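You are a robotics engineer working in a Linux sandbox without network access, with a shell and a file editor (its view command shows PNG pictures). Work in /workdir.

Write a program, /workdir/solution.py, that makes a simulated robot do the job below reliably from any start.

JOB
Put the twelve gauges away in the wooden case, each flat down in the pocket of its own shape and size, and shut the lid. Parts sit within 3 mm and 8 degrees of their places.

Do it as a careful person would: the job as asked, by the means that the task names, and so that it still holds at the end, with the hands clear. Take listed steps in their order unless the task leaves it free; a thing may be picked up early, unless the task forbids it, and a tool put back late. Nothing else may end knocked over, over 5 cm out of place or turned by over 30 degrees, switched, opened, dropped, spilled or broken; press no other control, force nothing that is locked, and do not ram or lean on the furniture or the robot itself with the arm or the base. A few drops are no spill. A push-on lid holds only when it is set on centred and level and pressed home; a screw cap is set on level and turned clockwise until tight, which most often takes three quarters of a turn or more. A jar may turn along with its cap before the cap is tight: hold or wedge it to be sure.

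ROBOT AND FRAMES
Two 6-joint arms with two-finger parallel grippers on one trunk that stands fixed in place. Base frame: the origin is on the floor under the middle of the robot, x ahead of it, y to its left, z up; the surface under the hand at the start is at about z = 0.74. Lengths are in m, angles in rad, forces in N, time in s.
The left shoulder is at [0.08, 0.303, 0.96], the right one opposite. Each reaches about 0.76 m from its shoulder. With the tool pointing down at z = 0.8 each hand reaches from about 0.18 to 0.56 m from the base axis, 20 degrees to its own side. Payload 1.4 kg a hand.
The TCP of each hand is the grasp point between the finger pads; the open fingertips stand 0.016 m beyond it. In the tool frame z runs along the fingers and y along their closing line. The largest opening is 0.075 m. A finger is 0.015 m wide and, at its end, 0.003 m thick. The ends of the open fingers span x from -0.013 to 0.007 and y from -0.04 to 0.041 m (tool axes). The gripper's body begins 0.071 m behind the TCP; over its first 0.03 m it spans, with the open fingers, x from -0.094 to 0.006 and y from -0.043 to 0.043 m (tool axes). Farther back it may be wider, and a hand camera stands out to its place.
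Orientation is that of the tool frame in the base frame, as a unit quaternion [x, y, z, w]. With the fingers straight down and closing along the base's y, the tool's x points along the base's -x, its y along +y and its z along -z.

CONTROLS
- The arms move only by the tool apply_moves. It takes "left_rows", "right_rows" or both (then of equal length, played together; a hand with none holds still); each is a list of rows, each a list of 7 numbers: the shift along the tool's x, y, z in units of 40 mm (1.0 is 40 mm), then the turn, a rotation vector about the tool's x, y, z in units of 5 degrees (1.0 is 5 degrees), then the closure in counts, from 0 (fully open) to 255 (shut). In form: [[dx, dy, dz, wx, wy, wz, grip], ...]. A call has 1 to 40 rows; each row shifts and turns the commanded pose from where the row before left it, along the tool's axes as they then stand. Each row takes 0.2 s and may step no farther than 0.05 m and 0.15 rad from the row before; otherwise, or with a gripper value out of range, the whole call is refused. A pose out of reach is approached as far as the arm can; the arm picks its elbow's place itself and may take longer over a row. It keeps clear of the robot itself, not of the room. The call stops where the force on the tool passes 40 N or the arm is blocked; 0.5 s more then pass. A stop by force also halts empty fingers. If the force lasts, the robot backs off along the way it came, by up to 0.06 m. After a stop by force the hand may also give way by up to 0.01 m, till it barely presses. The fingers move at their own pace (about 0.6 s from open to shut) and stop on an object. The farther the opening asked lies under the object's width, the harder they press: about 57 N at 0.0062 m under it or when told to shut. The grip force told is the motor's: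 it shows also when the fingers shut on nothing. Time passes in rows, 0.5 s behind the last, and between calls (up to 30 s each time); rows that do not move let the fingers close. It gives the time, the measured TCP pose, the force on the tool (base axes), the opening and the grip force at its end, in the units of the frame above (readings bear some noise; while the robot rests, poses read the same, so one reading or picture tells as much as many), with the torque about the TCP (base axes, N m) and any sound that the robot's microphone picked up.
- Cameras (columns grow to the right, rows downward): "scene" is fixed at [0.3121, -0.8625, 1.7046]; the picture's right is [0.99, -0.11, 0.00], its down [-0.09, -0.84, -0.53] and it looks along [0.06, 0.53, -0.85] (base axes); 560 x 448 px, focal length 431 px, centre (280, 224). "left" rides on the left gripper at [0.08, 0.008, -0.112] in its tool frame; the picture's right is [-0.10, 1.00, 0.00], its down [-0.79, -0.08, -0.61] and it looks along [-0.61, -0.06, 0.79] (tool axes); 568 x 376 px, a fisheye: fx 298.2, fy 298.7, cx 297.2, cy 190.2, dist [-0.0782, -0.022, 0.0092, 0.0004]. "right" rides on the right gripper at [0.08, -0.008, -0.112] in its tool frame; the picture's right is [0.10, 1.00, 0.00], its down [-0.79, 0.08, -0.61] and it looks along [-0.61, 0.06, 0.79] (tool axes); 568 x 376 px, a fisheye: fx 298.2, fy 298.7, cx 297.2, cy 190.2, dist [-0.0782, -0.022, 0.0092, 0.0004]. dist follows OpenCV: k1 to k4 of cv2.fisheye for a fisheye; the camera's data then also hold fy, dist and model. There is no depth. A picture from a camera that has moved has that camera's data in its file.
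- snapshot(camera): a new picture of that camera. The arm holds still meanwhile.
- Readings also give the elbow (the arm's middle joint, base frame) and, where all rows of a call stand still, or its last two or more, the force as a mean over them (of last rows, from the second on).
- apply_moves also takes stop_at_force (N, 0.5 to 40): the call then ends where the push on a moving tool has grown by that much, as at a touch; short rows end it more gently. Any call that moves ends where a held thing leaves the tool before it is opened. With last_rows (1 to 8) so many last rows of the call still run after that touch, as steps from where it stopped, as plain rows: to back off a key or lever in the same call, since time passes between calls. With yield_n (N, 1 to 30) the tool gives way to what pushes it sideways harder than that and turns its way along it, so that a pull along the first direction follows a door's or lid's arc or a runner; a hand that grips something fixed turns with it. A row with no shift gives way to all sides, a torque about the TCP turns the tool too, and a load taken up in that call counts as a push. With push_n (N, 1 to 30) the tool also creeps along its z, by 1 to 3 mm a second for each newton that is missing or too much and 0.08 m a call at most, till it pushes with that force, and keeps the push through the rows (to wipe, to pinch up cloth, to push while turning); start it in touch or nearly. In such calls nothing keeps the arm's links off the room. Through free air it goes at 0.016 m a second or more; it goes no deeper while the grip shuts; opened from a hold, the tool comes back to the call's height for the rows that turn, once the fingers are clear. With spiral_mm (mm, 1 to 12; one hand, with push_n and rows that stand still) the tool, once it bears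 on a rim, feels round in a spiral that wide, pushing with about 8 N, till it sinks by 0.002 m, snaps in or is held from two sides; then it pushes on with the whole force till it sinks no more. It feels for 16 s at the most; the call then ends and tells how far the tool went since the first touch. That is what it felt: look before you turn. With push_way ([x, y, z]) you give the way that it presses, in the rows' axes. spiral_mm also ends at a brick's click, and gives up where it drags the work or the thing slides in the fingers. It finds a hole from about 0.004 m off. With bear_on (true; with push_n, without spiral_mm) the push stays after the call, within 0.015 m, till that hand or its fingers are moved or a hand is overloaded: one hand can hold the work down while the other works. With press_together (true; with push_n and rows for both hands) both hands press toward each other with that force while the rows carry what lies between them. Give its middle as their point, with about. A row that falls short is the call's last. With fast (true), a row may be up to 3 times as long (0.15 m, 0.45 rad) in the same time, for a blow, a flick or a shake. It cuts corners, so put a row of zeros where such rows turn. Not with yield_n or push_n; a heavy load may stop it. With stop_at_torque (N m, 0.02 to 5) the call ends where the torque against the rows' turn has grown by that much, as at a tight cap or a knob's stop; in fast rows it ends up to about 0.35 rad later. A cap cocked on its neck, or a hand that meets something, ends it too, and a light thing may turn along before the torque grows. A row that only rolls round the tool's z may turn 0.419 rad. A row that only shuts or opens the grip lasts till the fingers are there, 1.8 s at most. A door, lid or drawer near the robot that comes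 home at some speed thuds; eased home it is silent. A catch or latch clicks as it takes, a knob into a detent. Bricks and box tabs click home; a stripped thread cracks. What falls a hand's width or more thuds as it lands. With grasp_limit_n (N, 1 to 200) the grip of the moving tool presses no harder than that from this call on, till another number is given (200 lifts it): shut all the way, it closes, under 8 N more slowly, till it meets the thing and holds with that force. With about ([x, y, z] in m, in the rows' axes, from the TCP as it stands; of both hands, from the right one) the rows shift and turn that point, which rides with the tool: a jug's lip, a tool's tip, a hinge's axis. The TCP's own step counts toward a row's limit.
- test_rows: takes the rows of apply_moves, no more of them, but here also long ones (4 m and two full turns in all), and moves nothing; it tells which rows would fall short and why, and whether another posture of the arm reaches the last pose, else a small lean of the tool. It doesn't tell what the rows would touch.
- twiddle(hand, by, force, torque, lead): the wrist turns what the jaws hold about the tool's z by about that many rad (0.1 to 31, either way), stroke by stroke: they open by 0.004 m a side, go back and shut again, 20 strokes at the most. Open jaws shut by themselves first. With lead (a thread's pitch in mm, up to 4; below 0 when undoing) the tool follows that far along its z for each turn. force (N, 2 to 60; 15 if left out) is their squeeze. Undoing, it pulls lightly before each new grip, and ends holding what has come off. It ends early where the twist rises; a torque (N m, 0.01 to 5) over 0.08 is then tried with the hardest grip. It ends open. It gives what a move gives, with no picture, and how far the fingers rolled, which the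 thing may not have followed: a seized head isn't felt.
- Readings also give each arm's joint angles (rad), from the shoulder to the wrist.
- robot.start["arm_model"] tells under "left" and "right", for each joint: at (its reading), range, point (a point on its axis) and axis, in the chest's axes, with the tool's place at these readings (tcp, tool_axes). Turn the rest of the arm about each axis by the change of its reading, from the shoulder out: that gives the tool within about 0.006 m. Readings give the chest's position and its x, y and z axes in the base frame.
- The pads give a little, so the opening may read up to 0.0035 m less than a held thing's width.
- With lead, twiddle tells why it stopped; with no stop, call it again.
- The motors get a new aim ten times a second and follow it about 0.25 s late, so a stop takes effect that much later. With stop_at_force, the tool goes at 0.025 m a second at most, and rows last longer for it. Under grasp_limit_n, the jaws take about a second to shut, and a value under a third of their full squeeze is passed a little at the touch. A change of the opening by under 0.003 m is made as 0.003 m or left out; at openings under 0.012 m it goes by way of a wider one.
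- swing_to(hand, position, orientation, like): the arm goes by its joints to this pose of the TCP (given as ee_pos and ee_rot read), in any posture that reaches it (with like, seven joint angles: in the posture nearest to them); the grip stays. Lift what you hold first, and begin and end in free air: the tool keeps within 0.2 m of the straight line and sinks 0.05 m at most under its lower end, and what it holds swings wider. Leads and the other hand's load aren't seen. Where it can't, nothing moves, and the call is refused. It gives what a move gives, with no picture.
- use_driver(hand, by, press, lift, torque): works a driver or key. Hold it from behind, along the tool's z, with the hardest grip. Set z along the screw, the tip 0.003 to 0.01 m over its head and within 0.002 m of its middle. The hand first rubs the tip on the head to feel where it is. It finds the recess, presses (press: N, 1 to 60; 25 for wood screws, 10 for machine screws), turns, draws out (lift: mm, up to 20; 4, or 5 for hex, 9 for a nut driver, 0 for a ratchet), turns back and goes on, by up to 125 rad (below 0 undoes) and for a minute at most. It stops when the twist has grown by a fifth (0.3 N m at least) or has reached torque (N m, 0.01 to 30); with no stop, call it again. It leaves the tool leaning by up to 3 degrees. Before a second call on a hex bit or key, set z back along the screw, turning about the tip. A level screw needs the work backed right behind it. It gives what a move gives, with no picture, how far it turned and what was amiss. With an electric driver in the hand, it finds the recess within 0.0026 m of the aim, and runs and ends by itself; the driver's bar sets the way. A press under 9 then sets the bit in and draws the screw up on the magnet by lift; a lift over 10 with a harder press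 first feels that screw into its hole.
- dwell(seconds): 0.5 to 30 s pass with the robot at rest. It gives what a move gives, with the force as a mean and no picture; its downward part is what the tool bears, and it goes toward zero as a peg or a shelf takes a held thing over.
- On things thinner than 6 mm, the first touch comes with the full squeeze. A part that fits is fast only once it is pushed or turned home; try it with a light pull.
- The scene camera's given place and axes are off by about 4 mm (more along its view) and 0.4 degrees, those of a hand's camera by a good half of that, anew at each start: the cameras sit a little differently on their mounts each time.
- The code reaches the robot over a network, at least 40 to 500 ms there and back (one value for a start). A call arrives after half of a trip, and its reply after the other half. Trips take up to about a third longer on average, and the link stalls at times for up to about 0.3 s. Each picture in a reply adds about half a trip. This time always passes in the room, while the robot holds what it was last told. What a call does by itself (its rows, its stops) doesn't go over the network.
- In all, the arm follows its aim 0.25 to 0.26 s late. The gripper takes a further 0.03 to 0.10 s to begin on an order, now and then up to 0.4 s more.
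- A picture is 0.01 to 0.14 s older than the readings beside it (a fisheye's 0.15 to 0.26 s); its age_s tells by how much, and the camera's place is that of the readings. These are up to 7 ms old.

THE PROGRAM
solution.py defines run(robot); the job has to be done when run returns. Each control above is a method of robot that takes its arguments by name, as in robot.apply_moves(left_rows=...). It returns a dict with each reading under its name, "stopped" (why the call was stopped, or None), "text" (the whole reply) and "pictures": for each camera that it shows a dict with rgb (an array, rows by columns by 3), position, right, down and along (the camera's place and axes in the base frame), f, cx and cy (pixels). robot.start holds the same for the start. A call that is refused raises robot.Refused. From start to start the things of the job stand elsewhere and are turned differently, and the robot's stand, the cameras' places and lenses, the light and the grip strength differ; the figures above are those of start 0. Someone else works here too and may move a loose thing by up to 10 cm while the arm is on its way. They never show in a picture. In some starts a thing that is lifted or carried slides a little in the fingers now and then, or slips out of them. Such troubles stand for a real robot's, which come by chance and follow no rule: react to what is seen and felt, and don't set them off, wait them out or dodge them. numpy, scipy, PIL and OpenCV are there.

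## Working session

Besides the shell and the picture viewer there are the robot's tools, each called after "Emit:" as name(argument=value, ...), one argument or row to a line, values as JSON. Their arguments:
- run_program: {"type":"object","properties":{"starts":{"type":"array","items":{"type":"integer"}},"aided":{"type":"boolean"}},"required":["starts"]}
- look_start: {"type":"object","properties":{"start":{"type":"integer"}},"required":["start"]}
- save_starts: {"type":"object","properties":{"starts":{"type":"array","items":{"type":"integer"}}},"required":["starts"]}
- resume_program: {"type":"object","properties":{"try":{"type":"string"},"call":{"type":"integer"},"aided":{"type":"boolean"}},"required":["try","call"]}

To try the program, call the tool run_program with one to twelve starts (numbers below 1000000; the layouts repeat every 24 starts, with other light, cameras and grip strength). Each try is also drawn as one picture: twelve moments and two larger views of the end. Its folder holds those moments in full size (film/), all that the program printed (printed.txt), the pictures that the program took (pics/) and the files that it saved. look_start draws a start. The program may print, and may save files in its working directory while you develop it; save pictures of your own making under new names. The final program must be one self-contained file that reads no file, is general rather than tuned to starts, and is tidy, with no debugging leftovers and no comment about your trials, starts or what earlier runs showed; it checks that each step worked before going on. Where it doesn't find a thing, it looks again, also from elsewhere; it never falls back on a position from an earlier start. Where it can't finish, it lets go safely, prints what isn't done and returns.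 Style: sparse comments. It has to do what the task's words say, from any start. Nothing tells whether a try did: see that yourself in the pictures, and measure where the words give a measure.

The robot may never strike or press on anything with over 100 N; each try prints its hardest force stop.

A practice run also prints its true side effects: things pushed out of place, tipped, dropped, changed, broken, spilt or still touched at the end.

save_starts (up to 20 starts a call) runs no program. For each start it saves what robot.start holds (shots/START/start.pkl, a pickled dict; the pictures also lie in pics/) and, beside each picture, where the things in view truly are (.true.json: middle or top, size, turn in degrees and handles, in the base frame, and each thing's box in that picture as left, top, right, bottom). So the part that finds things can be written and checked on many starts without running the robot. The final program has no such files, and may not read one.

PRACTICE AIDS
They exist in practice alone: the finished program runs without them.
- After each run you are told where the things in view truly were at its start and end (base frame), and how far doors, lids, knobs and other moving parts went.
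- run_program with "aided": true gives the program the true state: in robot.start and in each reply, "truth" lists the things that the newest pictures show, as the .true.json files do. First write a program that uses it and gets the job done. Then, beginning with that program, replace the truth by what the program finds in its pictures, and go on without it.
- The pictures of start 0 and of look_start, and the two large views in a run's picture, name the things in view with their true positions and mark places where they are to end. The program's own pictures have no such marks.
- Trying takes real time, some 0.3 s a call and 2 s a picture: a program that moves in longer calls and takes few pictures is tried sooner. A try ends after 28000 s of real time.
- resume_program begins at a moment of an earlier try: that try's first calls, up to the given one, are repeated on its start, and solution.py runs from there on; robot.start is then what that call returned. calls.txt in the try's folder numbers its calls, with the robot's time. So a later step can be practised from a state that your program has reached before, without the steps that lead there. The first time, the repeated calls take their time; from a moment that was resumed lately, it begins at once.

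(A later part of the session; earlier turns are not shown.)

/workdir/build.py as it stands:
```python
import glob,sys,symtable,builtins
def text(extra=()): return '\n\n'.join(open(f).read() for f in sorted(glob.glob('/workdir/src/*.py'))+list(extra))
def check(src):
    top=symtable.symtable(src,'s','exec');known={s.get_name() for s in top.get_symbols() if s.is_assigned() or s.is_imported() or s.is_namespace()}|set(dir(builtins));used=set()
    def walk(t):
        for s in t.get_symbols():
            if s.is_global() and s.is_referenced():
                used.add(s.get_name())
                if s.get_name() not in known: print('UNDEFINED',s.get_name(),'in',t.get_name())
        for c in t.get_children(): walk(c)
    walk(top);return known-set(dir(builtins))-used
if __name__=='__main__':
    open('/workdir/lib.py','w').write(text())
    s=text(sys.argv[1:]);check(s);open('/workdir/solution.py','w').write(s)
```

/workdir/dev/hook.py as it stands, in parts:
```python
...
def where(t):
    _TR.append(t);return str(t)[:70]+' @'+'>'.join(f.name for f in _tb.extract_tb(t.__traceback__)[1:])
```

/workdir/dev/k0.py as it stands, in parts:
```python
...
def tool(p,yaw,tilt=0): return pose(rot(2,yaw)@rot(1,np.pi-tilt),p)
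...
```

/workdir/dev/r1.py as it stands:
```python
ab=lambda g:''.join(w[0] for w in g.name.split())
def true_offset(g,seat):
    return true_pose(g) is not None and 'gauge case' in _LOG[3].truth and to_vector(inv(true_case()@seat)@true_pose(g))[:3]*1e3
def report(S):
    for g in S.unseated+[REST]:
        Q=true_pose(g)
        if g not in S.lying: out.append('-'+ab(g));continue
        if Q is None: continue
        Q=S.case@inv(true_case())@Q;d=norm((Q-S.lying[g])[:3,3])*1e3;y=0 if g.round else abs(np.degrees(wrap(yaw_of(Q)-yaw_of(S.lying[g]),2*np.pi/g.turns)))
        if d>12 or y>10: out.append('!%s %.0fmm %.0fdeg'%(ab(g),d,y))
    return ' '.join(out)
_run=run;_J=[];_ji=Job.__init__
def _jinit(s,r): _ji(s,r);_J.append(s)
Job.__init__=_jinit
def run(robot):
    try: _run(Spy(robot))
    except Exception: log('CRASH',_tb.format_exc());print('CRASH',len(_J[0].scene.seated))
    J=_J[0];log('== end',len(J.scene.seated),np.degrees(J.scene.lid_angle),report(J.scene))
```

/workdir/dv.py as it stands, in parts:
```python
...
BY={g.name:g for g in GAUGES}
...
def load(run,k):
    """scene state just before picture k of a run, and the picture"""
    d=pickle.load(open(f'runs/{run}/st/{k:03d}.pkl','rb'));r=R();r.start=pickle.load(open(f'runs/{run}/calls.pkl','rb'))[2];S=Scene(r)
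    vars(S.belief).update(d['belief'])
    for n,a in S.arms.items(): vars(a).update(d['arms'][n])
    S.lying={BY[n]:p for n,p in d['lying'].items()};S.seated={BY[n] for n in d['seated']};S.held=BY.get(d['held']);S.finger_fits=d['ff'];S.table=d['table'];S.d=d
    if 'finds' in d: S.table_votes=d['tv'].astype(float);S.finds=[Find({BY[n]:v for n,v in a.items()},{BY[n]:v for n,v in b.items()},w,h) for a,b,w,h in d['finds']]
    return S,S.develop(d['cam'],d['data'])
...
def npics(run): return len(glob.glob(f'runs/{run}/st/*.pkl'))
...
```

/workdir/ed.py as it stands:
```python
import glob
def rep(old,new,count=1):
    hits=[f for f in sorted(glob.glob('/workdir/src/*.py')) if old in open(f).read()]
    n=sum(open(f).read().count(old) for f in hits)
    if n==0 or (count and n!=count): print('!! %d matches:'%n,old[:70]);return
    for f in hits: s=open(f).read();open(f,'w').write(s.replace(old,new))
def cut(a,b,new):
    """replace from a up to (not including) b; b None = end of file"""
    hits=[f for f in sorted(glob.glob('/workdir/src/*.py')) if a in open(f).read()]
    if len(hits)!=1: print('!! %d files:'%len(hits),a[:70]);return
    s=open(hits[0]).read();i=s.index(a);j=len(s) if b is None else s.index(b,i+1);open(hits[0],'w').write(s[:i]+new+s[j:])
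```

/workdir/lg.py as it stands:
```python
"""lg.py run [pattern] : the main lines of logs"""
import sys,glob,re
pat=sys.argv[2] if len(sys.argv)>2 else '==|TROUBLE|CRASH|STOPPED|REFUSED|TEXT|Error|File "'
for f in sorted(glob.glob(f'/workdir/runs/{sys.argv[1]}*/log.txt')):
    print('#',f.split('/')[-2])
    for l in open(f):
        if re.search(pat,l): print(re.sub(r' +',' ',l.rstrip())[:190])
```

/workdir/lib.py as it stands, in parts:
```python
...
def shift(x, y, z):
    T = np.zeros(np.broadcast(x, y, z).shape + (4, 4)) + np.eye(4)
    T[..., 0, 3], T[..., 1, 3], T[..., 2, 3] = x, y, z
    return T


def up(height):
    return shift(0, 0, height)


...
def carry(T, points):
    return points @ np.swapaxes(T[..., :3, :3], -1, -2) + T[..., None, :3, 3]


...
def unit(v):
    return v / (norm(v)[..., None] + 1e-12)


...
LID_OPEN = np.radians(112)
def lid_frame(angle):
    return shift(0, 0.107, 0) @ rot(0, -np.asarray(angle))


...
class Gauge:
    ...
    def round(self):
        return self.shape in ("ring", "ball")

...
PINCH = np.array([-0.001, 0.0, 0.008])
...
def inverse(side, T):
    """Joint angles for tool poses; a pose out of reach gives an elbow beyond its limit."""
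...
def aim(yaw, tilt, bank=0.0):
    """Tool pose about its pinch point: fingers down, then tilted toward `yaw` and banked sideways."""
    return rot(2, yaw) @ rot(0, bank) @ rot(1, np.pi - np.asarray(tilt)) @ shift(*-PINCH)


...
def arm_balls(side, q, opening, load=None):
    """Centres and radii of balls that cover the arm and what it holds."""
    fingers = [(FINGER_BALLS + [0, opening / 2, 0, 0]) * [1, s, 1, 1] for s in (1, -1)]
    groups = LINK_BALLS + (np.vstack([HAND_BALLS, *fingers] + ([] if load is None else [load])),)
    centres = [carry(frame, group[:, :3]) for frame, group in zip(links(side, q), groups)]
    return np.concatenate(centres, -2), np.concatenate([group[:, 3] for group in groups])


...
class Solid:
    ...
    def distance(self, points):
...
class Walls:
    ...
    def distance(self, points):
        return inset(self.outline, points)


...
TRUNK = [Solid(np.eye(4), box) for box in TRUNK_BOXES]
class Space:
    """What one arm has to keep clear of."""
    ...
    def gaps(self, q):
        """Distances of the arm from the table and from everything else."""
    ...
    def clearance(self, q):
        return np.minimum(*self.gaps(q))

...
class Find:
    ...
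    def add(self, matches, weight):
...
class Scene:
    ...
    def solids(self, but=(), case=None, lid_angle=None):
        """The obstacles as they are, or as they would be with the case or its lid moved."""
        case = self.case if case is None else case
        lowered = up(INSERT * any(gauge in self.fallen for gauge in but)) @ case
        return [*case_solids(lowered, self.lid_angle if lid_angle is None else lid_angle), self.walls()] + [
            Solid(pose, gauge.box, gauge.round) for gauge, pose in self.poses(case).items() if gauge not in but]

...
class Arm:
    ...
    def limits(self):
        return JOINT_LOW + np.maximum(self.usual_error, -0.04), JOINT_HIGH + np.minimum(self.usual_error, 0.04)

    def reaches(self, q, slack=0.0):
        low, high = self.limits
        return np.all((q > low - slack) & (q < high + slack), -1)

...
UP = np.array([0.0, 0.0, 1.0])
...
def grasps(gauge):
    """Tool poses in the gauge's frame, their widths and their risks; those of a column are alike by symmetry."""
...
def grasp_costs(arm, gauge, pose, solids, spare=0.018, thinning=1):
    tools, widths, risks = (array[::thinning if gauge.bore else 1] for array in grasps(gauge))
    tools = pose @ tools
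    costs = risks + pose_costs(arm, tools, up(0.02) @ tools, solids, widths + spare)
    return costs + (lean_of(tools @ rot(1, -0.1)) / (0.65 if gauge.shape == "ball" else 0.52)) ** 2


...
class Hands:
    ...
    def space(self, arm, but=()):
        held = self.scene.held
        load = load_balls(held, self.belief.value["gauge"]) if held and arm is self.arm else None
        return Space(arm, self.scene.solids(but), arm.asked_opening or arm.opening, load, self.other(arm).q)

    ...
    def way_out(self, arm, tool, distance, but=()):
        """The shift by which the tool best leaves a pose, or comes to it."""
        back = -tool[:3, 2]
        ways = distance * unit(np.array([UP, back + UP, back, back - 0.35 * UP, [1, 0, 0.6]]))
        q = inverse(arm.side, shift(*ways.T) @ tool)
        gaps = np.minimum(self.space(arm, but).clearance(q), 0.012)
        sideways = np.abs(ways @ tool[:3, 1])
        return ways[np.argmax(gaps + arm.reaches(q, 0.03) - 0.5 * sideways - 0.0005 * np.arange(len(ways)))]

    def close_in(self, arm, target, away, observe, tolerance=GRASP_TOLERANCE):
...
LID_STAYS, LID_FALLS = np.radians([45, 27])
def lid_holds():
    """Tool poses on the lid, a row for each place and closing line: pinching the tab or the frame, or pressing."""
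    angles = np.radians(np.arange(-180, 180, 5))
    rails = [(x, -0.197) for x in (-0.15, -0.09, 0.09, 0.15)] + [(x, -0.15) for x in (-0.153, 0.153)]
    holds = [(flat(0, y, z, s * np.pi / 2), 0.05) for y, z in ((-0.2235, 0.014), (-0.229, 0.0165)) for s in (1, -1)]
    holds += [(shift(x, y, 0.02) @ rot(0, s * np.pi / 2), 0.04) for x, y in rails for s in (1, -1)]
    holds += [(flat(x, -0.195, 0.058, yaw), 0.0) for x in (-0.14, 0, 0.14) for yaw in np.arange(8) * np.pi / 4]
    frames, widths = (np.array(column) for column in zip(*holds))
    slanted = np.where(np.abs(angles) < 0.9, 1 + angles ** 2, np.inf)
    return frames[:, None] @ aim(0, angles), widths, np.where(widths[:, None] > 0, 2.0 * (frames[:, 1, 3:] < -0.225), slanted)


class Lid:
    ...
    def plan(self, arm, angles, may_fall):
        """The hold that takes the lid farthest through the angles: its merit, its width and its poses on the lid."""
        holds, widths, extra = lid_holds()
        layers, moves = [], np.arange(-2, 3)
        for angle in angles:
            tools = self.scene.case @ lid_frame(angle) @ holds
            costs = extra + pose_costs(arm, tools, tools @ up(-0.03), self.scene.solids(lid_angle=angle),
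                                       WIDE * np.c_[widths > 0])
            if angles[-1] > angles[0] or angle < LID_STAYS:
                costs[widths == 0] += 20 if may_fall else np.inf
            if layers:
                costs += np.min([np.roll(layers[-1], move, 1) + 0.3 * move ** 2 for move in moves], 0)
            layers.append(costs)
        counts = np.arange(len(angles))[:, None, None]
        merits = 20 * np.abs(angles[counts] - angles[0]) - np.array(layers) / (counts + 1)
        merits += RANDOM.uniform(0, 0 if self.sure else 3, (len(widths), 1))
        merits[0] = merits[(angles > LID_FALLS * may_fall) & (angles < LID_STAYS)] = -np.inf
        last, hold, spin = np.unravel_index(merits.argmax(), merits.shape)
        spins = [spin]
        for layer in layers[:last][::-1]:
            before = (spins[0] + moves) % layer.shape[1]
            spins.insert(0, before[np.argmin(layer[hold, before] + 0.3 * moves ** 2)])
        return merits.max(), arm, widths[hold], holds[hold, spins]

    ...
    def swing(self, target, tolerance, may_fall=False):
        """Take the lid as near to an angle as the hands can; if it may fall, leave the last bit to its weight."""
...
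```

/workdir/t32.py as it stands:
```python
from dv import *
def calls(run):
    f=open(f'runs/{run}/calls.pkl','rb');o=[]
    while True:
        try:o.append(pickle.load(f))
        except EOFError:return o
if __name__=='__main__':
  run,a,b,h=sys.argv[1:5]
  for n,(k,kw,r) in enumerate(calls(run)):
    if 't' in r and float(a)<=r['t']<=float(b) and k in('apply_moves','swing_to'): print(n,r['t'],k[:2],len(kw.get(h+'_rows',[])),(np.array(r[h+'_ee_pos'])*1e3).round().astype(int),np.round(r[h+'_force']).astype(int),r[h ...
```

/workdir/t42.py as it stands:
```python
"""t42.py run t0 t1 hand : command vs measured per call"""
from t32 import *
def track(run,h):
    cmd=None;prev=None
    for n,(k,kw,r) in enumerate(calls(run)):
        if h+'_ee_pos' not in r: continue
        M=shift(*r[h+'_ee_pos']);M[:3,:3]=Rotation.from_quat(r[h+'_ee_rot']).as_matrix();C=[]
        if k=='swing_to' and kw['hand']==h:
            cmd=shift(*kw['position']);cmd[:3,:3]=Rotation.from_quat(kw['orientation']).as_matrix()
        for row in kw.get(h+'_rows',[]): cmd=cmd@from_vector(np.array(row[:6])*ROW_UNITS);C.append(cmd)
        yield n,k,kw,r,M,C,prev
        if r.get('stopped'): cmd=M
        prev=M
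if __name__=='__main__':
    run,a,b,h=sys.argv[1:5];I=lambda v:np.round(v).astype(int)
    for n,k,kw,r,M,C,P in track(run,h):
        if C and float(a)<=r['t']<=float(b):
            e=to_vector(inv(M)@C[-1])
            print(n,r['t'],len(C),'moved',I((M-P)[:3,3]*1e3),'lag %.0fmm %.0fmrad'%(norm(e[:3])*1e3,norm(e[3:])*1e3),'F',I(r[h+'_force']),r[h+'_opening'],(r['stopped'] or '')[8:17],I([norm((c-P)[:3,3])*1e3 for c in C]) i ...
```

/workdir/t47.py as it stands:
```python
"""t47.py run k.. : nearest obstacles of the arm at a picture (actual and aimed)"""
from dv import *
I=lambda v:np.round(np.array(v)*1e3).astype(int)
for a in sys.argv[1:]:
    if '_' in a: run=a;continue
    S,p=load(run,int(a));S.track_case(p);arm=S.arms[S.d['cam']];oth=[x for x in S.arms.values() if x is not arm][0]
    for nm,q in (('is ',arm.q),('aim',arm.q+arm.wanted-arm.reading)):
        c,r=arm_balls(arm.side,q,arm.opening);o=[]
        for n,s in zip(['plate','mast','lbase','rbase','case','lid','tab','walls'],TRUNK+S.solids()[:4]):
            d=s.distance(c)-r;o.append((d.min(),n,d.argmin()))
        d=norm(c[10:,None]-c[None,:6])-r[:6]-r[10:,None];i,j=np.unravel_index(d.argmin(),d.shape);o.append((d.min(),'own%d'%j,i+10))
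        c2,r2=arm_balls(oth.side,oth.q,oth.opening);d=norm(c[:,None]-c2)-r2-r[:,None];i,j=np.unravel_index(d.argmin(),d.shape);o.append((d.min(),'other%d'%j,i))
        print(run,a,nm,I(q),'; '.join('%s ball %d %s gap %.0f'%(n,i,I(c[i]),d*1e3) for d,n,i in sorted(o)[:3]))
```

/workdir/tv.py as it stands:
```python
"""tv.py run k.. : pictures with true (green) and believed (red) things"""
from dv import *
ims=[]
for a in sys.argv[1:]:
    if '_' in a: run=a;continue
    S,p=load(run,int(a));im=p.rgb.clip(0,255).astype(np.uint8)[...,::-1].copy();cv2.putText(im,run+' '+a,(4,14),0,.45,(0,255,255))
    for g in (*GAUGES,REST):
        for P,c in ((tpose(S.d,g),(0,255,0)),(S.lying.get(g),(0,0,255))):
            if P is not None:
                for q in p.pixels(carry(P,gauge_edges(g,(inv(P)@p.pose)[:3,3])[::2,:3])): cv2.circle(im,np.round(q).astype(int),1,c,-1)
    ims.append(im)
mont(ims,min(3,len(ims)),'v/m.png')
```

```bash
cd /workdir && python3 tv.py 017_start55 66 67 69 017_start66 51 52 54; grep -A3 "645.5 == short" runs/017_start59/log.txt | cut -c1-100; grep "pic" runs/017_start59/log.txt | awk '$1>640 && $1<665'
```

```text
 645.5 == short gauge block left tilt -12 cost 2.5 None cpu 57 mem 165/2067 extra 1
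 645.5     ends [33.9 59.8]
 649.7     ends [ 58.8 -12.3]
 658.8     settle 0.0
 645.5    pic 67 right call 275
 658.8    pic 68 left call 279
```

View /workdir/v/m.png

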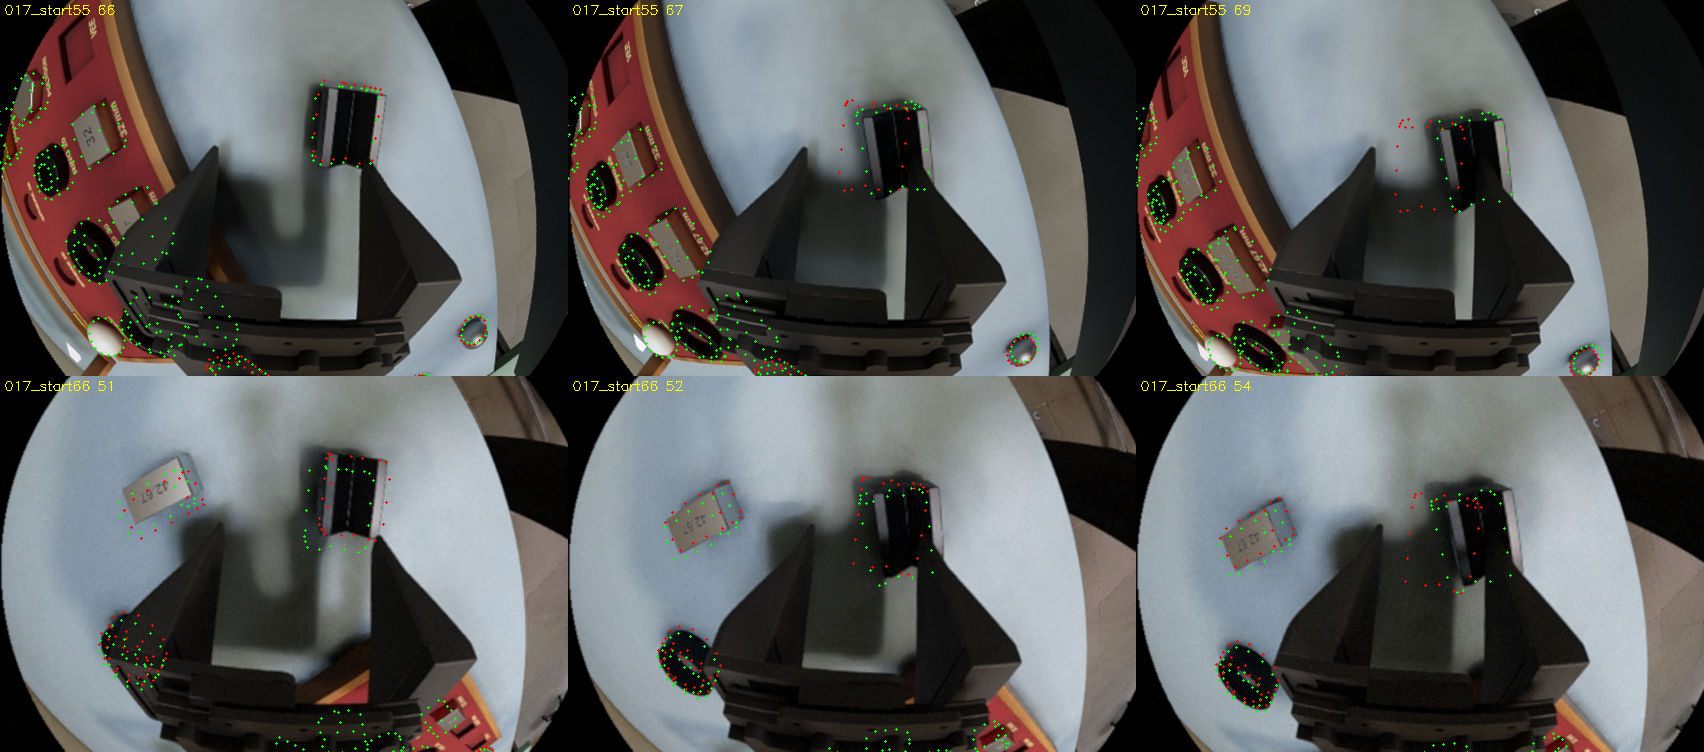

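```bash
cd /workdir && cat > t53.py <<'E'
from dv import *
I=lambda v:np.round(np.array(v)*1e3).astype(int)
for run,k,name,h in (('017_start59',67,'short gauge block','left'),('017_start55',65,'vee block','right'),('017_start66',50,'vee block','right')):
    S,p=load(run,k);H=Hands(S);g=BY[name];arm=S.arms[h];P=S.lying[g]
    c=grasp_costs(arm,g,P,S.solids([g]));r,kd=np.unravel_index(c.argmin(),c.shape);T=P@grasps(g)[0][r,kd];w=grasps(g)[1][r,kd];arm.asked_opening=w+.02
    print(run,c.min(),w,I(T[:3,3]),T[:3,:3].round(2).tolist(),I(inverse(arm.side,T)),I(arm.limits[1]),I(H.way_out(arm,T,.042,[g])))
    for hh in (0,.02,.042):
        q=inverse(arm.side,up(hh)@T);b,rr=arm_balls(arm.side,q,w+.02)
        print('  ',hh,I(q),I(H.space(arm,[g]).gaps(q[None])).T,[(int((s.distance(b)-rr).min()*1e3),int((s.distance(b)-rr).argmin())) for s in S.solids([g])[:4]],[(int((s.distance(b)-rr)[3:].min()*1e3),3+int((s.distance(b)-rr)[3:].argmin())) for s in TRUNK])
E
python3 t53.py; python3 t47.py 017_start59 68 017_start67 102; python3 t42.py 017_start67 930 950 right
```

```text
017_start59 0.12232945874724245 0.032 [396 122 770] [[-0.08, 1.0, -0.01], [0.99, 0.08, 0.14], [0.14, 0.0, -0.99]] [-622  830 1553  850 -107  865] [1686 1965 2734 1510 1374 2030] [36  0 22]
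   0 [-622  830 1553  850 -107  865] [[ 14 -55]] [(20, 25), (15, 8), (83, 8), (276, 0)] [(174, 37), (246, 3), (197, 3), (351, 12)]
   0.02 [-622  789 1536  906 -107  865] [[ 34 -65]] [(35, 23), (23, 8), (78, 8), (274, 0)] [(174, 37), (241, 3), (197, 3), (351, 12)]
   0.042 [-622  749 1511  972 -107  865] [[ 56 -69]] [(52, 21), (32, 8), (77, 8), (271, 0)] [(175, 37), (236, 3), (198, 3), (351, 12)]
017_start55 0.044405755067611706 0.032 [260 -23 770] [[-0.6, -0.8, -0.08], [-0.79, 0.6, -0.11], [0.14, 0.0, -0.99]] [ 943  804 1605  873   -3   18] [1671 1963 2736 1510 1402 2014] [ 0  0 42]
   0 [ 943  804 1605  873   -3   18] [[ 14 -67]] [(41, 40), (234, 40), (321, 8), (389, 0)] [(51, 18), (166, 3), (221, 8), (175, 18)]
   0.02 [ 943  762 1589  931   -3   18] [[ 34 -70]] [(59, 40), (238, 40), (319, 8), (386, 0)] [(51, 26), (162, 3), (221, 8), (175, 18)]
   0.042 [ 943  720 1564  997   -3   18] [[ 56 -89]] [(79, 40), (245, 40), (318, 8), (382, 0)] [(54, 26), (159, 3), (221, 8), (175, 18)]
017_start66 0.07510275503533527 0.032 [ 386 -215  770] [[-0.61, -0.79, -0.09], [-0.78, 0.62, -0.11], [0.14, 0.0, -0.99]] [ 359  749 1708  804   72 -543] [1688 1960 2745 1510 1422 1992] [ 0  0 42]
   0 [ 359  749 1708  804   72 -543] [[ 14 -24]] [(31, 29), (107, 8), (214, 8), (239, 0)] [(162, 18), (294, 3), (452, 11), (196, 3)]
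   0.02 [ 359  705 1693  864   72 -543] [[ 34 -32]] [(51, 29), (114, 8), (212, 8), (237, 0)] [(169, 18), (288, 3), (452, 11), (196, 3)]
   0.042 [ 359  660 1669  932   72 -543] [[ 56 -36]] [(71, 23), (122, 8), (211, 8), (235, 0)] [(178, 18), (282, 3), (452, 11), (197, 3)]
017_start59 68 is  [-600  939 1255 1090 -161  882] lid ball 8 [494   3 941] gap -9; lbase ball 0 [ 163  229 1037] gap 6; case ball 23 [461 100 806] gap 36
017_start59 68 aim [-595  944 1260 1069 -162  885] lid ball 8 [496   5 937] gap -12; lbase ball 0 [ 164  230 1036] gap 6; case ball 34 [404  96 802] gap 33
017_start67 102 is  [ 878 1284  581  920   25  100] rbase ball 0 [ 152 -189  997] gap 22; plate ball 0 [ 152 -189  997] gap 104; own5 ball 10 [422 134 913] gap 113
017_start67 102 aim [ 881 1224  616  888   41   92] rbase ball 0 [ 150 -190 1004] gap 20; plate ball 0 [ 150 -190 1004] gap 111; own5 ball 10 [422 136 937] gap 115
422 930.0 8 moved [ 4  2 50] lag 12mm 34mrad F [-4 -1 -2] 0.0327  
426 939.9 26 moved [-146  376  -57] lag 11mm 36mrad F [-2 -2 -2] 0.0749  
430 943.2 2 moved [0 0 0] lag 0mm 3mrad F [5 6 0] 0.0749  
431 945.2 7 moved [-4  0 42] lag 18mm 32mrad F [ 7 10 -1] 0.0749  
432 948.6 5 moved [  9   5 -24] lag 8mm 19mrad F [5 4 2] 0.0749  
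```

```bash
cd /workdir && cat > e9.py <<'E'
from ed import *
rep('''        ways = distance * unit(np.array([UP, back + UP, back, back - 0.35 * UP, [1, 0, 0.6]]))
        q = inverse(arm.side, shift(*ways.T) @ tool)
        gaps = np.minimum(self.space(arm, but).clearance(q), 0.012)
        sideways = np.abs(ways @ tool[:3, 1])
        return ways[np.argmax(gaps + arm.reaches(q, 0.03) - 0.5 * sideways - 0.0005 * np.arange(len(ways)))]
''','''        ways = np.array([UP, back + UP, back, back - 0.35 * UP, [1, 0, 0.6]])
        ways = distance * unit(ways - np.outer(ways @ tool[:3, 1], tool[:3, 1]))
        q = inverse(arm.side, shift(*ways.T) @ tool)
        gaps = Space(arm, self.scene.solids(but), arm.asked_opening or arm.opening).clearance(q)
        return ways[np.argmax(np.minimum(gaps, 0.012) + arm.reaches(q, 0.03) - 0.0005 * np.arange(len(ways)))]
''')
E
python3 e9.py; python3 lg.py 017 '== lid|thud|left the tool.*lead|  short' | grep -v "short [-0-9.]* 0.039" | cut -c1-110 | paste -sd' ' | sed 's/# /\n/g' | sed -E 's/(short -?[0-9]\.[0-9])[0-9]*/\1/g'
```

```text
017_start51  89.5 == lid right [112. 0.] 0.05 [ 0. -229. 16.5]  149.1 TEXT heard: thud  150.1 short -1.8 0.0496  327.9 == lid right [ 0.1 112. ] 0.05 [ 0. -229. 16.5]  382.7 short 2.3 0.0498 1039.4 == lid left [112. 0.] 0.05 [ 0. -229. 16.5] 1088.7 TEXT heard: thud 1089.8 short -2.0 0.0494 1100.9 == lid left [4.8 0. ] 0.05 [ 0. -229. 16.5] 1123.8 == lid right [29. 0.] 0.05 [ 0. -229. 16.5] 
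017_start55  851.3 == lid right [112. 0.] 0.05 [ 0. -223.5 14. ]  904.0 short -2.1 0.0499 
017_start56  26.1 == lid left [111.7 0. ] 0.05 [ 0. -223.5 14. ]  74.9 short -2.9 0.0496  203.1 == lid left [ 0. 112.] 0.05 [ 0. -223.5 14. ]  251.2 short 0.8 0.0496  252.2 short 0.8 0.0496 1121.2 == lid left [112. 0.] 0.05 [ 0. -223.5 14. ] 1170.6 short -1.4 0.0496 
017_start58  797.5 == lid left [111.9 0. ] 0.05 [ 0. -229. 16.5]  847.1 short -1.4 0.0495  859.6 == lid left [4.7 0. ] 0.0 [ -0. -195. 58.]  883.6 short -0.3 0.0  893.7 == lid left [4.7 0. ] 0.0 [ -0. -195. 58.]  913.4 short -0.2 0.0  925.0 == lid left [4.7 0. ] 0.0 [ -0. -195. 58.]  944.5 short -0.3 0.0  956.4 == lid left [4.7 0. ] 0.0 [ -0. -195. 58.]  976.4 short -0.4 0.0  986.6 == lid left [4.7 0. ] 0.0 [ -0. -195. 58.] 1006.4 short -0.2 0.0 
017_start59  14.4 == lid right [112. 0.] 0.05 [ 0. -229. 16.5]  64.7 TEXT heard: thud  66.0 short -2.2 0.0492  123.9 == lid right [ 0.1 112. ] 0.05 [ 0. -229. 16.5]  181.1 short 3.7 0.0495  187.7 short 0.6 0.0495  974.5 == lid right [112. 0.] 0.05 [ 0. -229. 16.5] 1020.2 TEXT heard: thud 1030.8 TROUBLE stopped in row 34 (right hand): the held thing left the tool; the comm @<lambda>>swing>stroke>l 
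017_start60  766.0 == lid right [112. 0.] 0.05 [ 0. -223.5 14. ]  816.8 short -1.4 0.0499  826.3 == lid right [11.9 0. ] 0.05 [ -0. -223.5 14. ] 
017_start61  86.2 == lid left [112. 0.] 0.05 [ 0. -229. 16.5]  139.8 short -2.3 0.0493  218.7 == lid left [ 0.4 112. ] 0.05 [ 0. -229. 16.5]  260.5 short 1.7 0.0496  266.1 short 0.9 0.0496 1090.5 == lid left [110.3 0. ] 0.05 [ 0. -229. 16.5] 1138.7 TROUBLE stopped in row 1 (left hand): the held thing left the tool; the comman @<lambda>>swing>stroke>l 1140.7 == lid right [56.9 0. ] 0.05 [ 0. -229. 16.5] 1186.8 short -2.3 0.0496 
017_start64  74.1 == lid right [112. 0.] 0.05 [ 0. -223.5 14. ]  124.2 short -1.7 0.0498  158.1 == lid right [ 0.1 112. ] 0.05 [ 0. -223.5 14. ]  202.2 short 0.8 0.0499  203.3 short 0.8 0.0499  902.4 == lid right [112. 0.] 0.05 [ 0. -223.5 14. ]  953.6 short -1.4 0.0498 
017_start66  992.7 == lid left [111.9 0. ] 0.05 [ 0. -223.5 14. ] 1057.2 short -2.2 0.0496 
017_start67  34.8 == lid right [112. 45.8] 0.05 [ 0. -223.5 14. ]  71.3 short 0.0 0.0498  72.4 short 0.0 0.0498  129.0 == lid right [ 46.6 112. ] 0.05 [ 0. -223.5 14. ]  161.4 short 0.9 0.0498  162.5 short 0.9 0.0498 1161.6 == lid right [111.4 45.6] 0.05 [ 0. -223.5 14. ] 1196.7 short -0.0 0.0498 1197.8 short -0.0 0.0498 1204.1 == lid right [46.3 0. ] 0.0 [ 140. -195. 58.] 1234.1 TEXT heard: thud 1241.4 short -0.5 0.0 
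017_start68  21.2 == lid right [112. 0.] 0.05 [ 0. -229. 16.5]  70.7 TEXT heard: thud  80.4 TROUBLE stopped in row 35 (right hand): the held thing left the tool; the comm @prepare>clear_the_way>sw  137.5 == lid left [ 0.1 112. ] 0.05 [ 0. -229. 16.5]  196.2 short 0.8 0.0495  197.3 short 0.8 0.0495  931.5 == lid right [110.9 0. ] 0.05 [ 0. -229. 16.5]  984.0 TEXT heard: thud  985.1 short -2.1 0.0495 
017_start69  21.7 == lid right [111.9 45.8] 0.04 [ 153. -150. 20.]  138.9 == lid right [ 45.5 112. ] 0.04 [ 153. -150. 20.] 1222.0 == lid right [112. 45.8] 0.04 [ 90. -197. 20.] 1272.2 == lid left [44.6 9.9] 0.04 [ 150. -197. 20.] 1314.7 TEXT heard: thud
```

```bash
cd /workdir && cat > t54.py <<'E'
from t42 import *
run,a,b,h=sys.argv[1:5];I=lambda v:np.round(v).astype(int)
for n,k,kw,r,M,C,P in track(run,h):
    if float(a)<=r['t']<=float(b):
        t=[t for t in r.get('truth') or [] if 'lid' in t['name']]
        print(n,r['t'],k,len(C),I(M[:3,3]*1e3),M[:3,2].round(2).tolist(),C and I((C[-1]-M)[:3,3]*1e3),'F',I(r[h+'_force']),r[h+'_opening'],t and {k:v for k,v in t[0].items() if k in('centre',)})
print(t)
E
python3 t54.py 017_start68 40 82 right;python3 t54.py 017_start68 955 990 right
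```

```text
10 41.7 apply_moves 18 [ 600 -117 1019] [0.74, -0.14, -0.65] [ 5  5 -4] F [-5 -3 -1] 0.0749 {'centre': [0.598, -0.11, 0.863]}
11 42.8 dwell 0 [ 600 -116 1019] [0.74, -0.14, -0.65] [] F [-5 -3 -1] 0.0749 {'centre': [0.598, -0.11, 0.863]}
13 47.8 apply_moves 18 [ 626 -115  988] [0.74, -0.14, -0.66] [ 7 -1 -7] F [-10  -4  -2] 0.0749 {'centre': [0.598, -0.11, 0.863]}
14 48.9 dwell 0 [ 626 -115  988] [0.74, -0.14, -0.66] [] F [-9 -4 -3] 0.0749 {'centre': [0.598, -0.11, 0.863]}
16 50.6 apply_moves 2 [ 626 -115  988] [0.74, -0.13, -0.66] [ 6 -1 -7] F [-12  -4   1] 0.0498 {'centre': [0.598, -0.11, 0.863]}
17 59.3 apply_moves 40 [407 -72 971] [0.47, -0.07, -0.88] [-10  -1   3] F [8 5 2] 0.0498 {'centre': [0.488, -0.091, 0.872]}
18 62.9 apply_moves 15 [332 -58 881] [0.47, -0.06, -0.88] [-13 -10 -13] F [2 2 2] 0.0498 {'centre': [0.445, -0.083, 0.835]}
19 70.7 apply_moves 35 [306 -60 807] [0.36, -0.05, -0.93] [  2  -2 -12] F [-1  0  1] 0.0 {'centre': [0.429, -0.08, 0.798]}
20 71.5 swing_to 0 [305 -60 807] [0.36, -0.05, -0.93] [] F [-1  0  2] 0.0 {'centre': [0.429, -0.08, 0.798]}
21 72.3 swing_to 0 [305 -60 807] [0.36, -0.05, -0.93] [] F [0 0 1] 0.0 {'centre': [0.429, -0.08, 0.798]}
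22 73.7 apply_moves 2 [305 -60 807] [0.36, -0.05, -0.93] [0 0 0] F [-1 -1 -1] 0.0749 {'centre': [0.429, -0.08, 0.798]}
23 76.1 apply_moves 9 [290 -57 843] [0.36, -0.05, -0.93] [ 4  6 11] F [ 1 -1 -4] 0.0749 {'centre': [0.429, -0.08, 0.798]}
25 79.3 dwell 0 [290 -57 844] [0.36, -0.05, -0.93] [] F [ 0  0 -3] 0.0749 {'centre': [0.429, -0.08, 0.798]}
26 80.4 dwell 0 [290 -57 844] [0.36, -0.05, -0.93] [] F [ 2  0 -3] 0.0749 {'centre': [0.429, -0.08, 0.798]}
[{'name': 'gauge case lid', 'centre': [0.429, -0.08, 0.798], 'handles': [[0.317, -0.06, 0.787]], 'moves': 'turns', 'axis': [0.18, 0.98, 0.0], 'pivot': [0.534, -0.099, 0.772], 'now': -0.0, 'shut_open': [0.0, 112.0]}]
439 955.0 apply_moves 22 [ 630 -117  990] [0.69, -0.11, -0.71] [  0  -1 -11] F [-1  0  1] 0.0746 {'centre': [0.598, -0.111, 0.863]}
440 956.1 dwell 0 [ 630 -118  989] [0.69, -0.11, -0.71] [] F [-3  0  1] 0.0746 {'centre': [0.598, -0.111, 0.863]}
442 960.6 apply_moves 16 [ 629 -115  987] [0.69, -0.12, -0.72] [ -1  -1 -10] F [-2  0  1] 0.0746 {'centre': [0.598, -0.111, 0.863]}
443 961.6 dwell 0 [ 629 -116  987] [0.69, -0.12, -0.72] [] F [-1  0  0] 0.0746 {'centre': [0.598, -0.111, 0.863]}
445 963.4 apply_moves 2 [ 629 -116  987] [0.69, -0.12, -0.72] [ -1  -1 -10] F [3 4 4] 0.0495 {'centre': [0.598, -0.111, 0.863]}
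446 972.0 apply_moves 40 [433 -77 984] [0.47, -0.07, -0.88] [-16   6   5] F [9 3 2] 0.0498 {'centre': [0.501, -0.093, 0.878]}
447 976.2 apply_moves 18 [334 -57 884] [0.47, -0.06, -0.88] [-12  -1 -15] F [1 0 4] 0.0498 {'centre': [0.446, -0.083, 0.836]}
448 984.0 apply_moves 36 [307 -53 806] [0.37, -0.04, -0.93] [  1   1 -11] F [-6 -3  7] 0.0495 {'centre': [0.429, -0.08, 0.798]}
449 985.1 dwell 0 [307 -53 806] [0.36, -0.04, -0.93] [] F [-6 -3  7] 0.0495 {'centre': [0.429, -0.08, 0.798]}
450 988.3 apply_moves 13 [306 -52 804] [0.39, -0.05, -0.92] [ -7  -5 -28] F [ 0  1 12] 0.0495 {'centre': [0.429, -0.08, 0.798]}
451 989.1 swing_to 0 [306 -52 804] [0.39, -0.05, -0.92] [] F [-1 -1  2] 0.0495 {'centre': [0.429, -0.08, 0.798]}
[{'name': 'gauge case lid', 'centre': [0.429, -0.08, 0.798], 'handles': [[0.317, -0.06, 0.787]], 'moves': 'turns', 'axis': [0.18, 0.98, 0.0], 'pivot': [0.535, -0.099, 0.772], 'now': -0.0, 'shut_open': [0.0, 112.0]}]
```

```bash
cd /workdir && cat > e10.py <<'E'
from ed import *
rep('''    frames, widths = (np.array(column) for column in zip(*holds))
    slanted = np.where(np.abs(angles) < 0.9, 1 + angles ** 2, np.inf)
    return frames[:, None] @ aim(0, angles), widths, np.where(widths[:, None] > 0, 2.0 * (frames[:, 1, 3:] < -0.225), slanted)
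''','''    frames, widths = (np.array(column) for column in zip(*holds))
    slant_costs = np.where(widths[:, None] > 0, 0, np.where(np.abs(angles) < 0.9, 1 + angles ** 2, np.inf))
    return frames[:, None] @ aim(0, angles), widths, slant_costs, frames[:, 1, 3] < -0.225
''')
rep('''        holds, widths, extra = lid_holds()
''','''        holds, widths, extra, shallow = lid_holds()
''')
rep('''            if angles[-1] > angles[0] or angle < LID_STAYS:
''','''            costs[shallow] += 2 if angle > LID_STAYS else 50
            if angles[-1] > angles[0] or angle < LID_STAYS:
''')
E
python3 e10.py; python3 build.py dev/hook.py dev/r1.py; cat > t55.py <<'E'
"""lid stroke plans from the last state of runs"""
from dv import *
seen=set()
for f in sorted(glob.glob('runs/01[567]_*'))[::-1]:
    run=f[5:];L=int(run.split('start')[1])%24
    if L in seen or len(sys.argv)>1 and str(L) not in sys.argv: continue
    seen.add(L);S,p=load(run,npics(run));lid=Lid(Hands(S));o=[]
    S.belief.value['lid']=lid_frame(LID_OPEN)
    def stroke(arm,width,angles,holds):
        o.append('%s%d>%d(%d,%d)'%(arm.name[0],*np.degrees(angles[[0,-1]]),*carry(holds[0],PINCH[None])[0,:2]*1e3));S.belief.value['lid']=lid_frame(angles[-1]*(angles[-1]>LID_FALLS))
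    lid.stroke=stroke;lid.swing(0,.04);lid.swing(0,.04,True);o.append('|');lid.swing(LID_OPEN,.1);print(L,run,*o,flush=True)
E
time python3 t55.py
```

```text
21 017_start69 r112>45(153,-150) l45>10(150,-197) |
20 017_start68 l112>45(0,-223) r45>0(0,-229) | r0>112(0,-229)
19 017_start67 l112>45(153,-150) r45>0(140,-195) |
18 017_start66 l112>0(0,-223) | l0>112(0,-223)
16 017_start64 r112>0(0,-223) | r0>112(0,-223)
13 017_start61 r112>45(0,-223) r45>0(0,-229) | r0>112(0,-229)
12 017_start60 r112>0(0,-223) | r0>112(0,-223)
11 017_start59 l112>45(-153,-150) r45>0(0,-229) | r0>112(0,-229)
10 017_start58 r112>45(153,-150) l45>5(0,-223) |
8 017_start56 l112>0(0,-223) | l0>112(0,-223)
7 017_start55 r112>0(0,-223) | r0>112(0,-223)
3 017_start51 l112>45(-153,-150) r45>0(0,-229) | r0>112(0,-229)
9 016_start9 r112>0(0,-223) | r0>112(0,-223)
6 016_start6 r112>45(153,-150) r45>0(0,-223) | l0>112(0,-229)
4 016_start4 r112>45(90,-197) l45>10(150,-197) |
23 016_start23 r112>0(0,-223) | r0>112(0,-223)
17 016_start17 r112>45(90,-197) l45>0(0,-223) | l0>101(0,-223) r101>112(90,-197)
15 016_start15 r112>0(0,-223) | r0>112(0,-223)
1 016_start1 l112>0(0,-223) | l0>112(0,-223)
5 015_start5 l112>45(-90,-197) r45>0(0,-223) | r0>106(0,-223)
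22 015_start22 r112>45(0,-223) r45>0(0,-229) | r0>112(0,-229)
2 015_start2 r112>45(90,-197) l45>0(0,-223) | l0>96(0,-223) r96>112(90,-197)
14 015_start14 r112>45(-90,-197) l45>0(0,-223) | l0>101(0,-223) r101>112(90,-197)
0 015_start0 r112>0(0,-223) | r0>112(0,-223)
real	3m22.560s
user	3m20.985s
sys	0m1.354s
```

```bash
cd /workdir && wc -l src/*.py && cat build.py && cat dev/hook.py dev/r1.py && ls runs | tail -15
```

```text
   202 src/a_geometry.py
   160 src/b_kinematics.py
   113 src/c_belief.py
   356 src/d_vision.py
   157 src/d_vision2.py
   371 src/e_scene.py
   237 src/f_arm.py
   391 src/g_handling.py
   262 src/h_case.py
   315 src/i_job.py
  2564 total
import glob,sys,symtable,builtins
def text(extra=()): return '\n\n'.join(open(f).read() for f in sorted(glob.glob('/workdir/src/*.py'))+list(extra))
def check(src):
    top=symtable.symtable(src,'s','exec');known={s.get_name() for s in top.get_symbols() if s.is_assigned() or s.is_imported() or s.is_namespace()}|set(dir(builtins));used=set()
    def walk(t):
        for s in t.get_symbols():
            if s.is_global() and s.is_referenced():
                used.add(s.get_name())
                if s.get_name() not in known: print('UNDEFINED',s.get_name(),'in',t.get_name())
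        for c in t.get_children(): walk(c)
    walk(top);return known-set(dir(builtins))-used
if __name__=='__main__':
    open('/workdir/lib.py','w').write(text())
    s=text(sys.argv[1:]);check(s);open('/workdir/solution.py','w').write(s)
import pickle as _pk, copy as _copy, time as _time, traceback as _tb, os as _os
cv2.setNumThreads(1)
np.set_printoptions(linewidth=220,suppress=True,precision=1)
_LOG=[None,0.0,0,None]
def log(*a):
    if _LOG[0] is None: _LOG[0]=open('log.txt','w')
    print('%6.1f'%_LOG[1],*a,file=_LOG[0],flush=True)
class Spy:
    def __init__(s,robot):
        s.r=robot;s.start=robot.start;s.Refused=robot.Refused;s.truth={};s.n=0;s.f=open('calls.pkl','wb');s.see(robot.start);_LOG[3]=s;_pk.dump(('start',{},robot.start),s.f)
    def see(s,r):
        for t in r.get('truth') or []: s.truth[t['name']]=t
        if 't' in r: _LOG[1]=r['t']
    def __getattr__(s,k):
        def f(**kw):
            s.n+=1
            if _LOG[1]>LIMIT[0] or len(_TR)>LIMIT[1]: raise SystemError('cut off')
            try: r=getattr(s.r,k)(**kw)
            except s.Refused as e: log('REFUSED',k,str(e)[:200]);raise
            s.see(r);s.last=r;_pk.dump((k,kw,{a:b for a,b in r.items() if a!='pictures'}),s.f);s.f.flush()
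            if r.get('stopped'): log('STOPPED call',s.n,r['stopped'])
            for l in r['text'].split('\n'):
                if k!='snapshot' and l and not l.startswith(('t:','left_','right_','chest','left joints','right joints','stops so','hardest press','stopped in')): log('TEXT',l[:200])
            return r
        return f
_snap=Scene.develop
def _spysnap(self,camera,data=None):
    data=data or self.robot.snapshot(camera=camera)['pictures'][camera]
    _LOG[2]+=1;_os.makedirs('st',exist_ok=True)
    r=self.robot;self.robot=None
    for a in self.arms.values(): a.robot=None
    _pk.dump(dict(cam=camera,data=data,truth=dict(r.truth),call=r.n,belief=vars(self.belief),arms={n:{k:v for k,v in vars(a).items() if k!='belief'} for n,a in self.arms.items()},
        lying={g.name:p for g,p in self.lying.items()},seated=[g.name for g in self.seated],held=self.held and self.held.name,table=self.table,finds=[({g.name:v for g,v in f.votes.items()},{g.name:v for g,v in f.poses.items()},f.weight,f.sharpest) for f in self.finds],tv=self.table_votes.astype(np.float16),ff=dict(self.finger_fits)),open('st/%03d.pkl'%_LOG[2],'wb'))
    self.robot=r
    for a in self.arms.values(): a.robot=r
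    log('   pic',_LOG[2],camera,'call',r.n)
    return _snap(self,camera,data)
Scene.develop=_spysnap
_acc=Scene.accept
def _spyacc(self,picture,name,fit,*a):
    log('     fit',name,'%d/%d'%(fit.matched,fit.visible),fit.deviation*1e3);return _acc(self,picture,name,fit,*a)
Scene.accept=_spyacc
def true_pose(g):
    t=_LOG[3].truth.get(g.name)
    return t and flat(*t['centre'][:2],t['centre'][2]-g.height/2,np.radians(t['yaw'])*(not g.round))
def true_case():
    c=_LOG[3].truth['gauge case'];return flat(*c['centre'][:2],RIM,np.radians(c['yaw']))
LIMIT=[2600,20];_TR=[]
def where(t):
    _TR.append(t);return str(t)[:70]+' @'+'>'.join(f.name for f in _tb.extract_tb(t.__traceback__)[1:])
ab=lambda g:''.join(w[0] for w in g.name.split())
def true_offset(g,seat):
    return true_pose(g) is not None and 'gauge case' in _LOG[3].truth and to_vector(inv(true_case()@seat)@true_pose(g))[:3]*1e3
def report(S):
    for g in S.unseated+[REST]:
        Q=true_pose(g)
        if g not in S.lying: out.append('-'+ab(g));continue
        if Q is None: continue
        Q=S.case@inv(true_case())@Q;d=norm((Q-S.lying[g])[:3,3])*1e3;y=0 if g.round else abs(np.degrees(wrap(yaw_of(Q)-yaw_of(S.lying[g]),2*np.pi/g.turns)))
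        if d>12 or y>10: out.append('!%s %.0fmm %.0fdeg'%(ab(g),d,y))
    return ' '.join(out)
_run=run;_J=[];_ji=Job.__init__
def _jinit(s,r): _ji(s,r);_J.append(s)
Job.__init__=_jinit
def run(robot):
    try: _run(Spy(robot))
    except Exception: log('CRASH',_tb.format_exc());print('CRASH',len(_J[0].scene.seated))
    J=_J[0];log('== end',len(J.scene.seated),np.degrees(J.scene.lid_angle),report(J.scene))
mock_09
mock_10
mock_11
mock_12
mock_13
mock_14
mock_15
mock_16
mock_17
mock_18
mock_19
mock_20
mock_21
mock_22
mock_23
```

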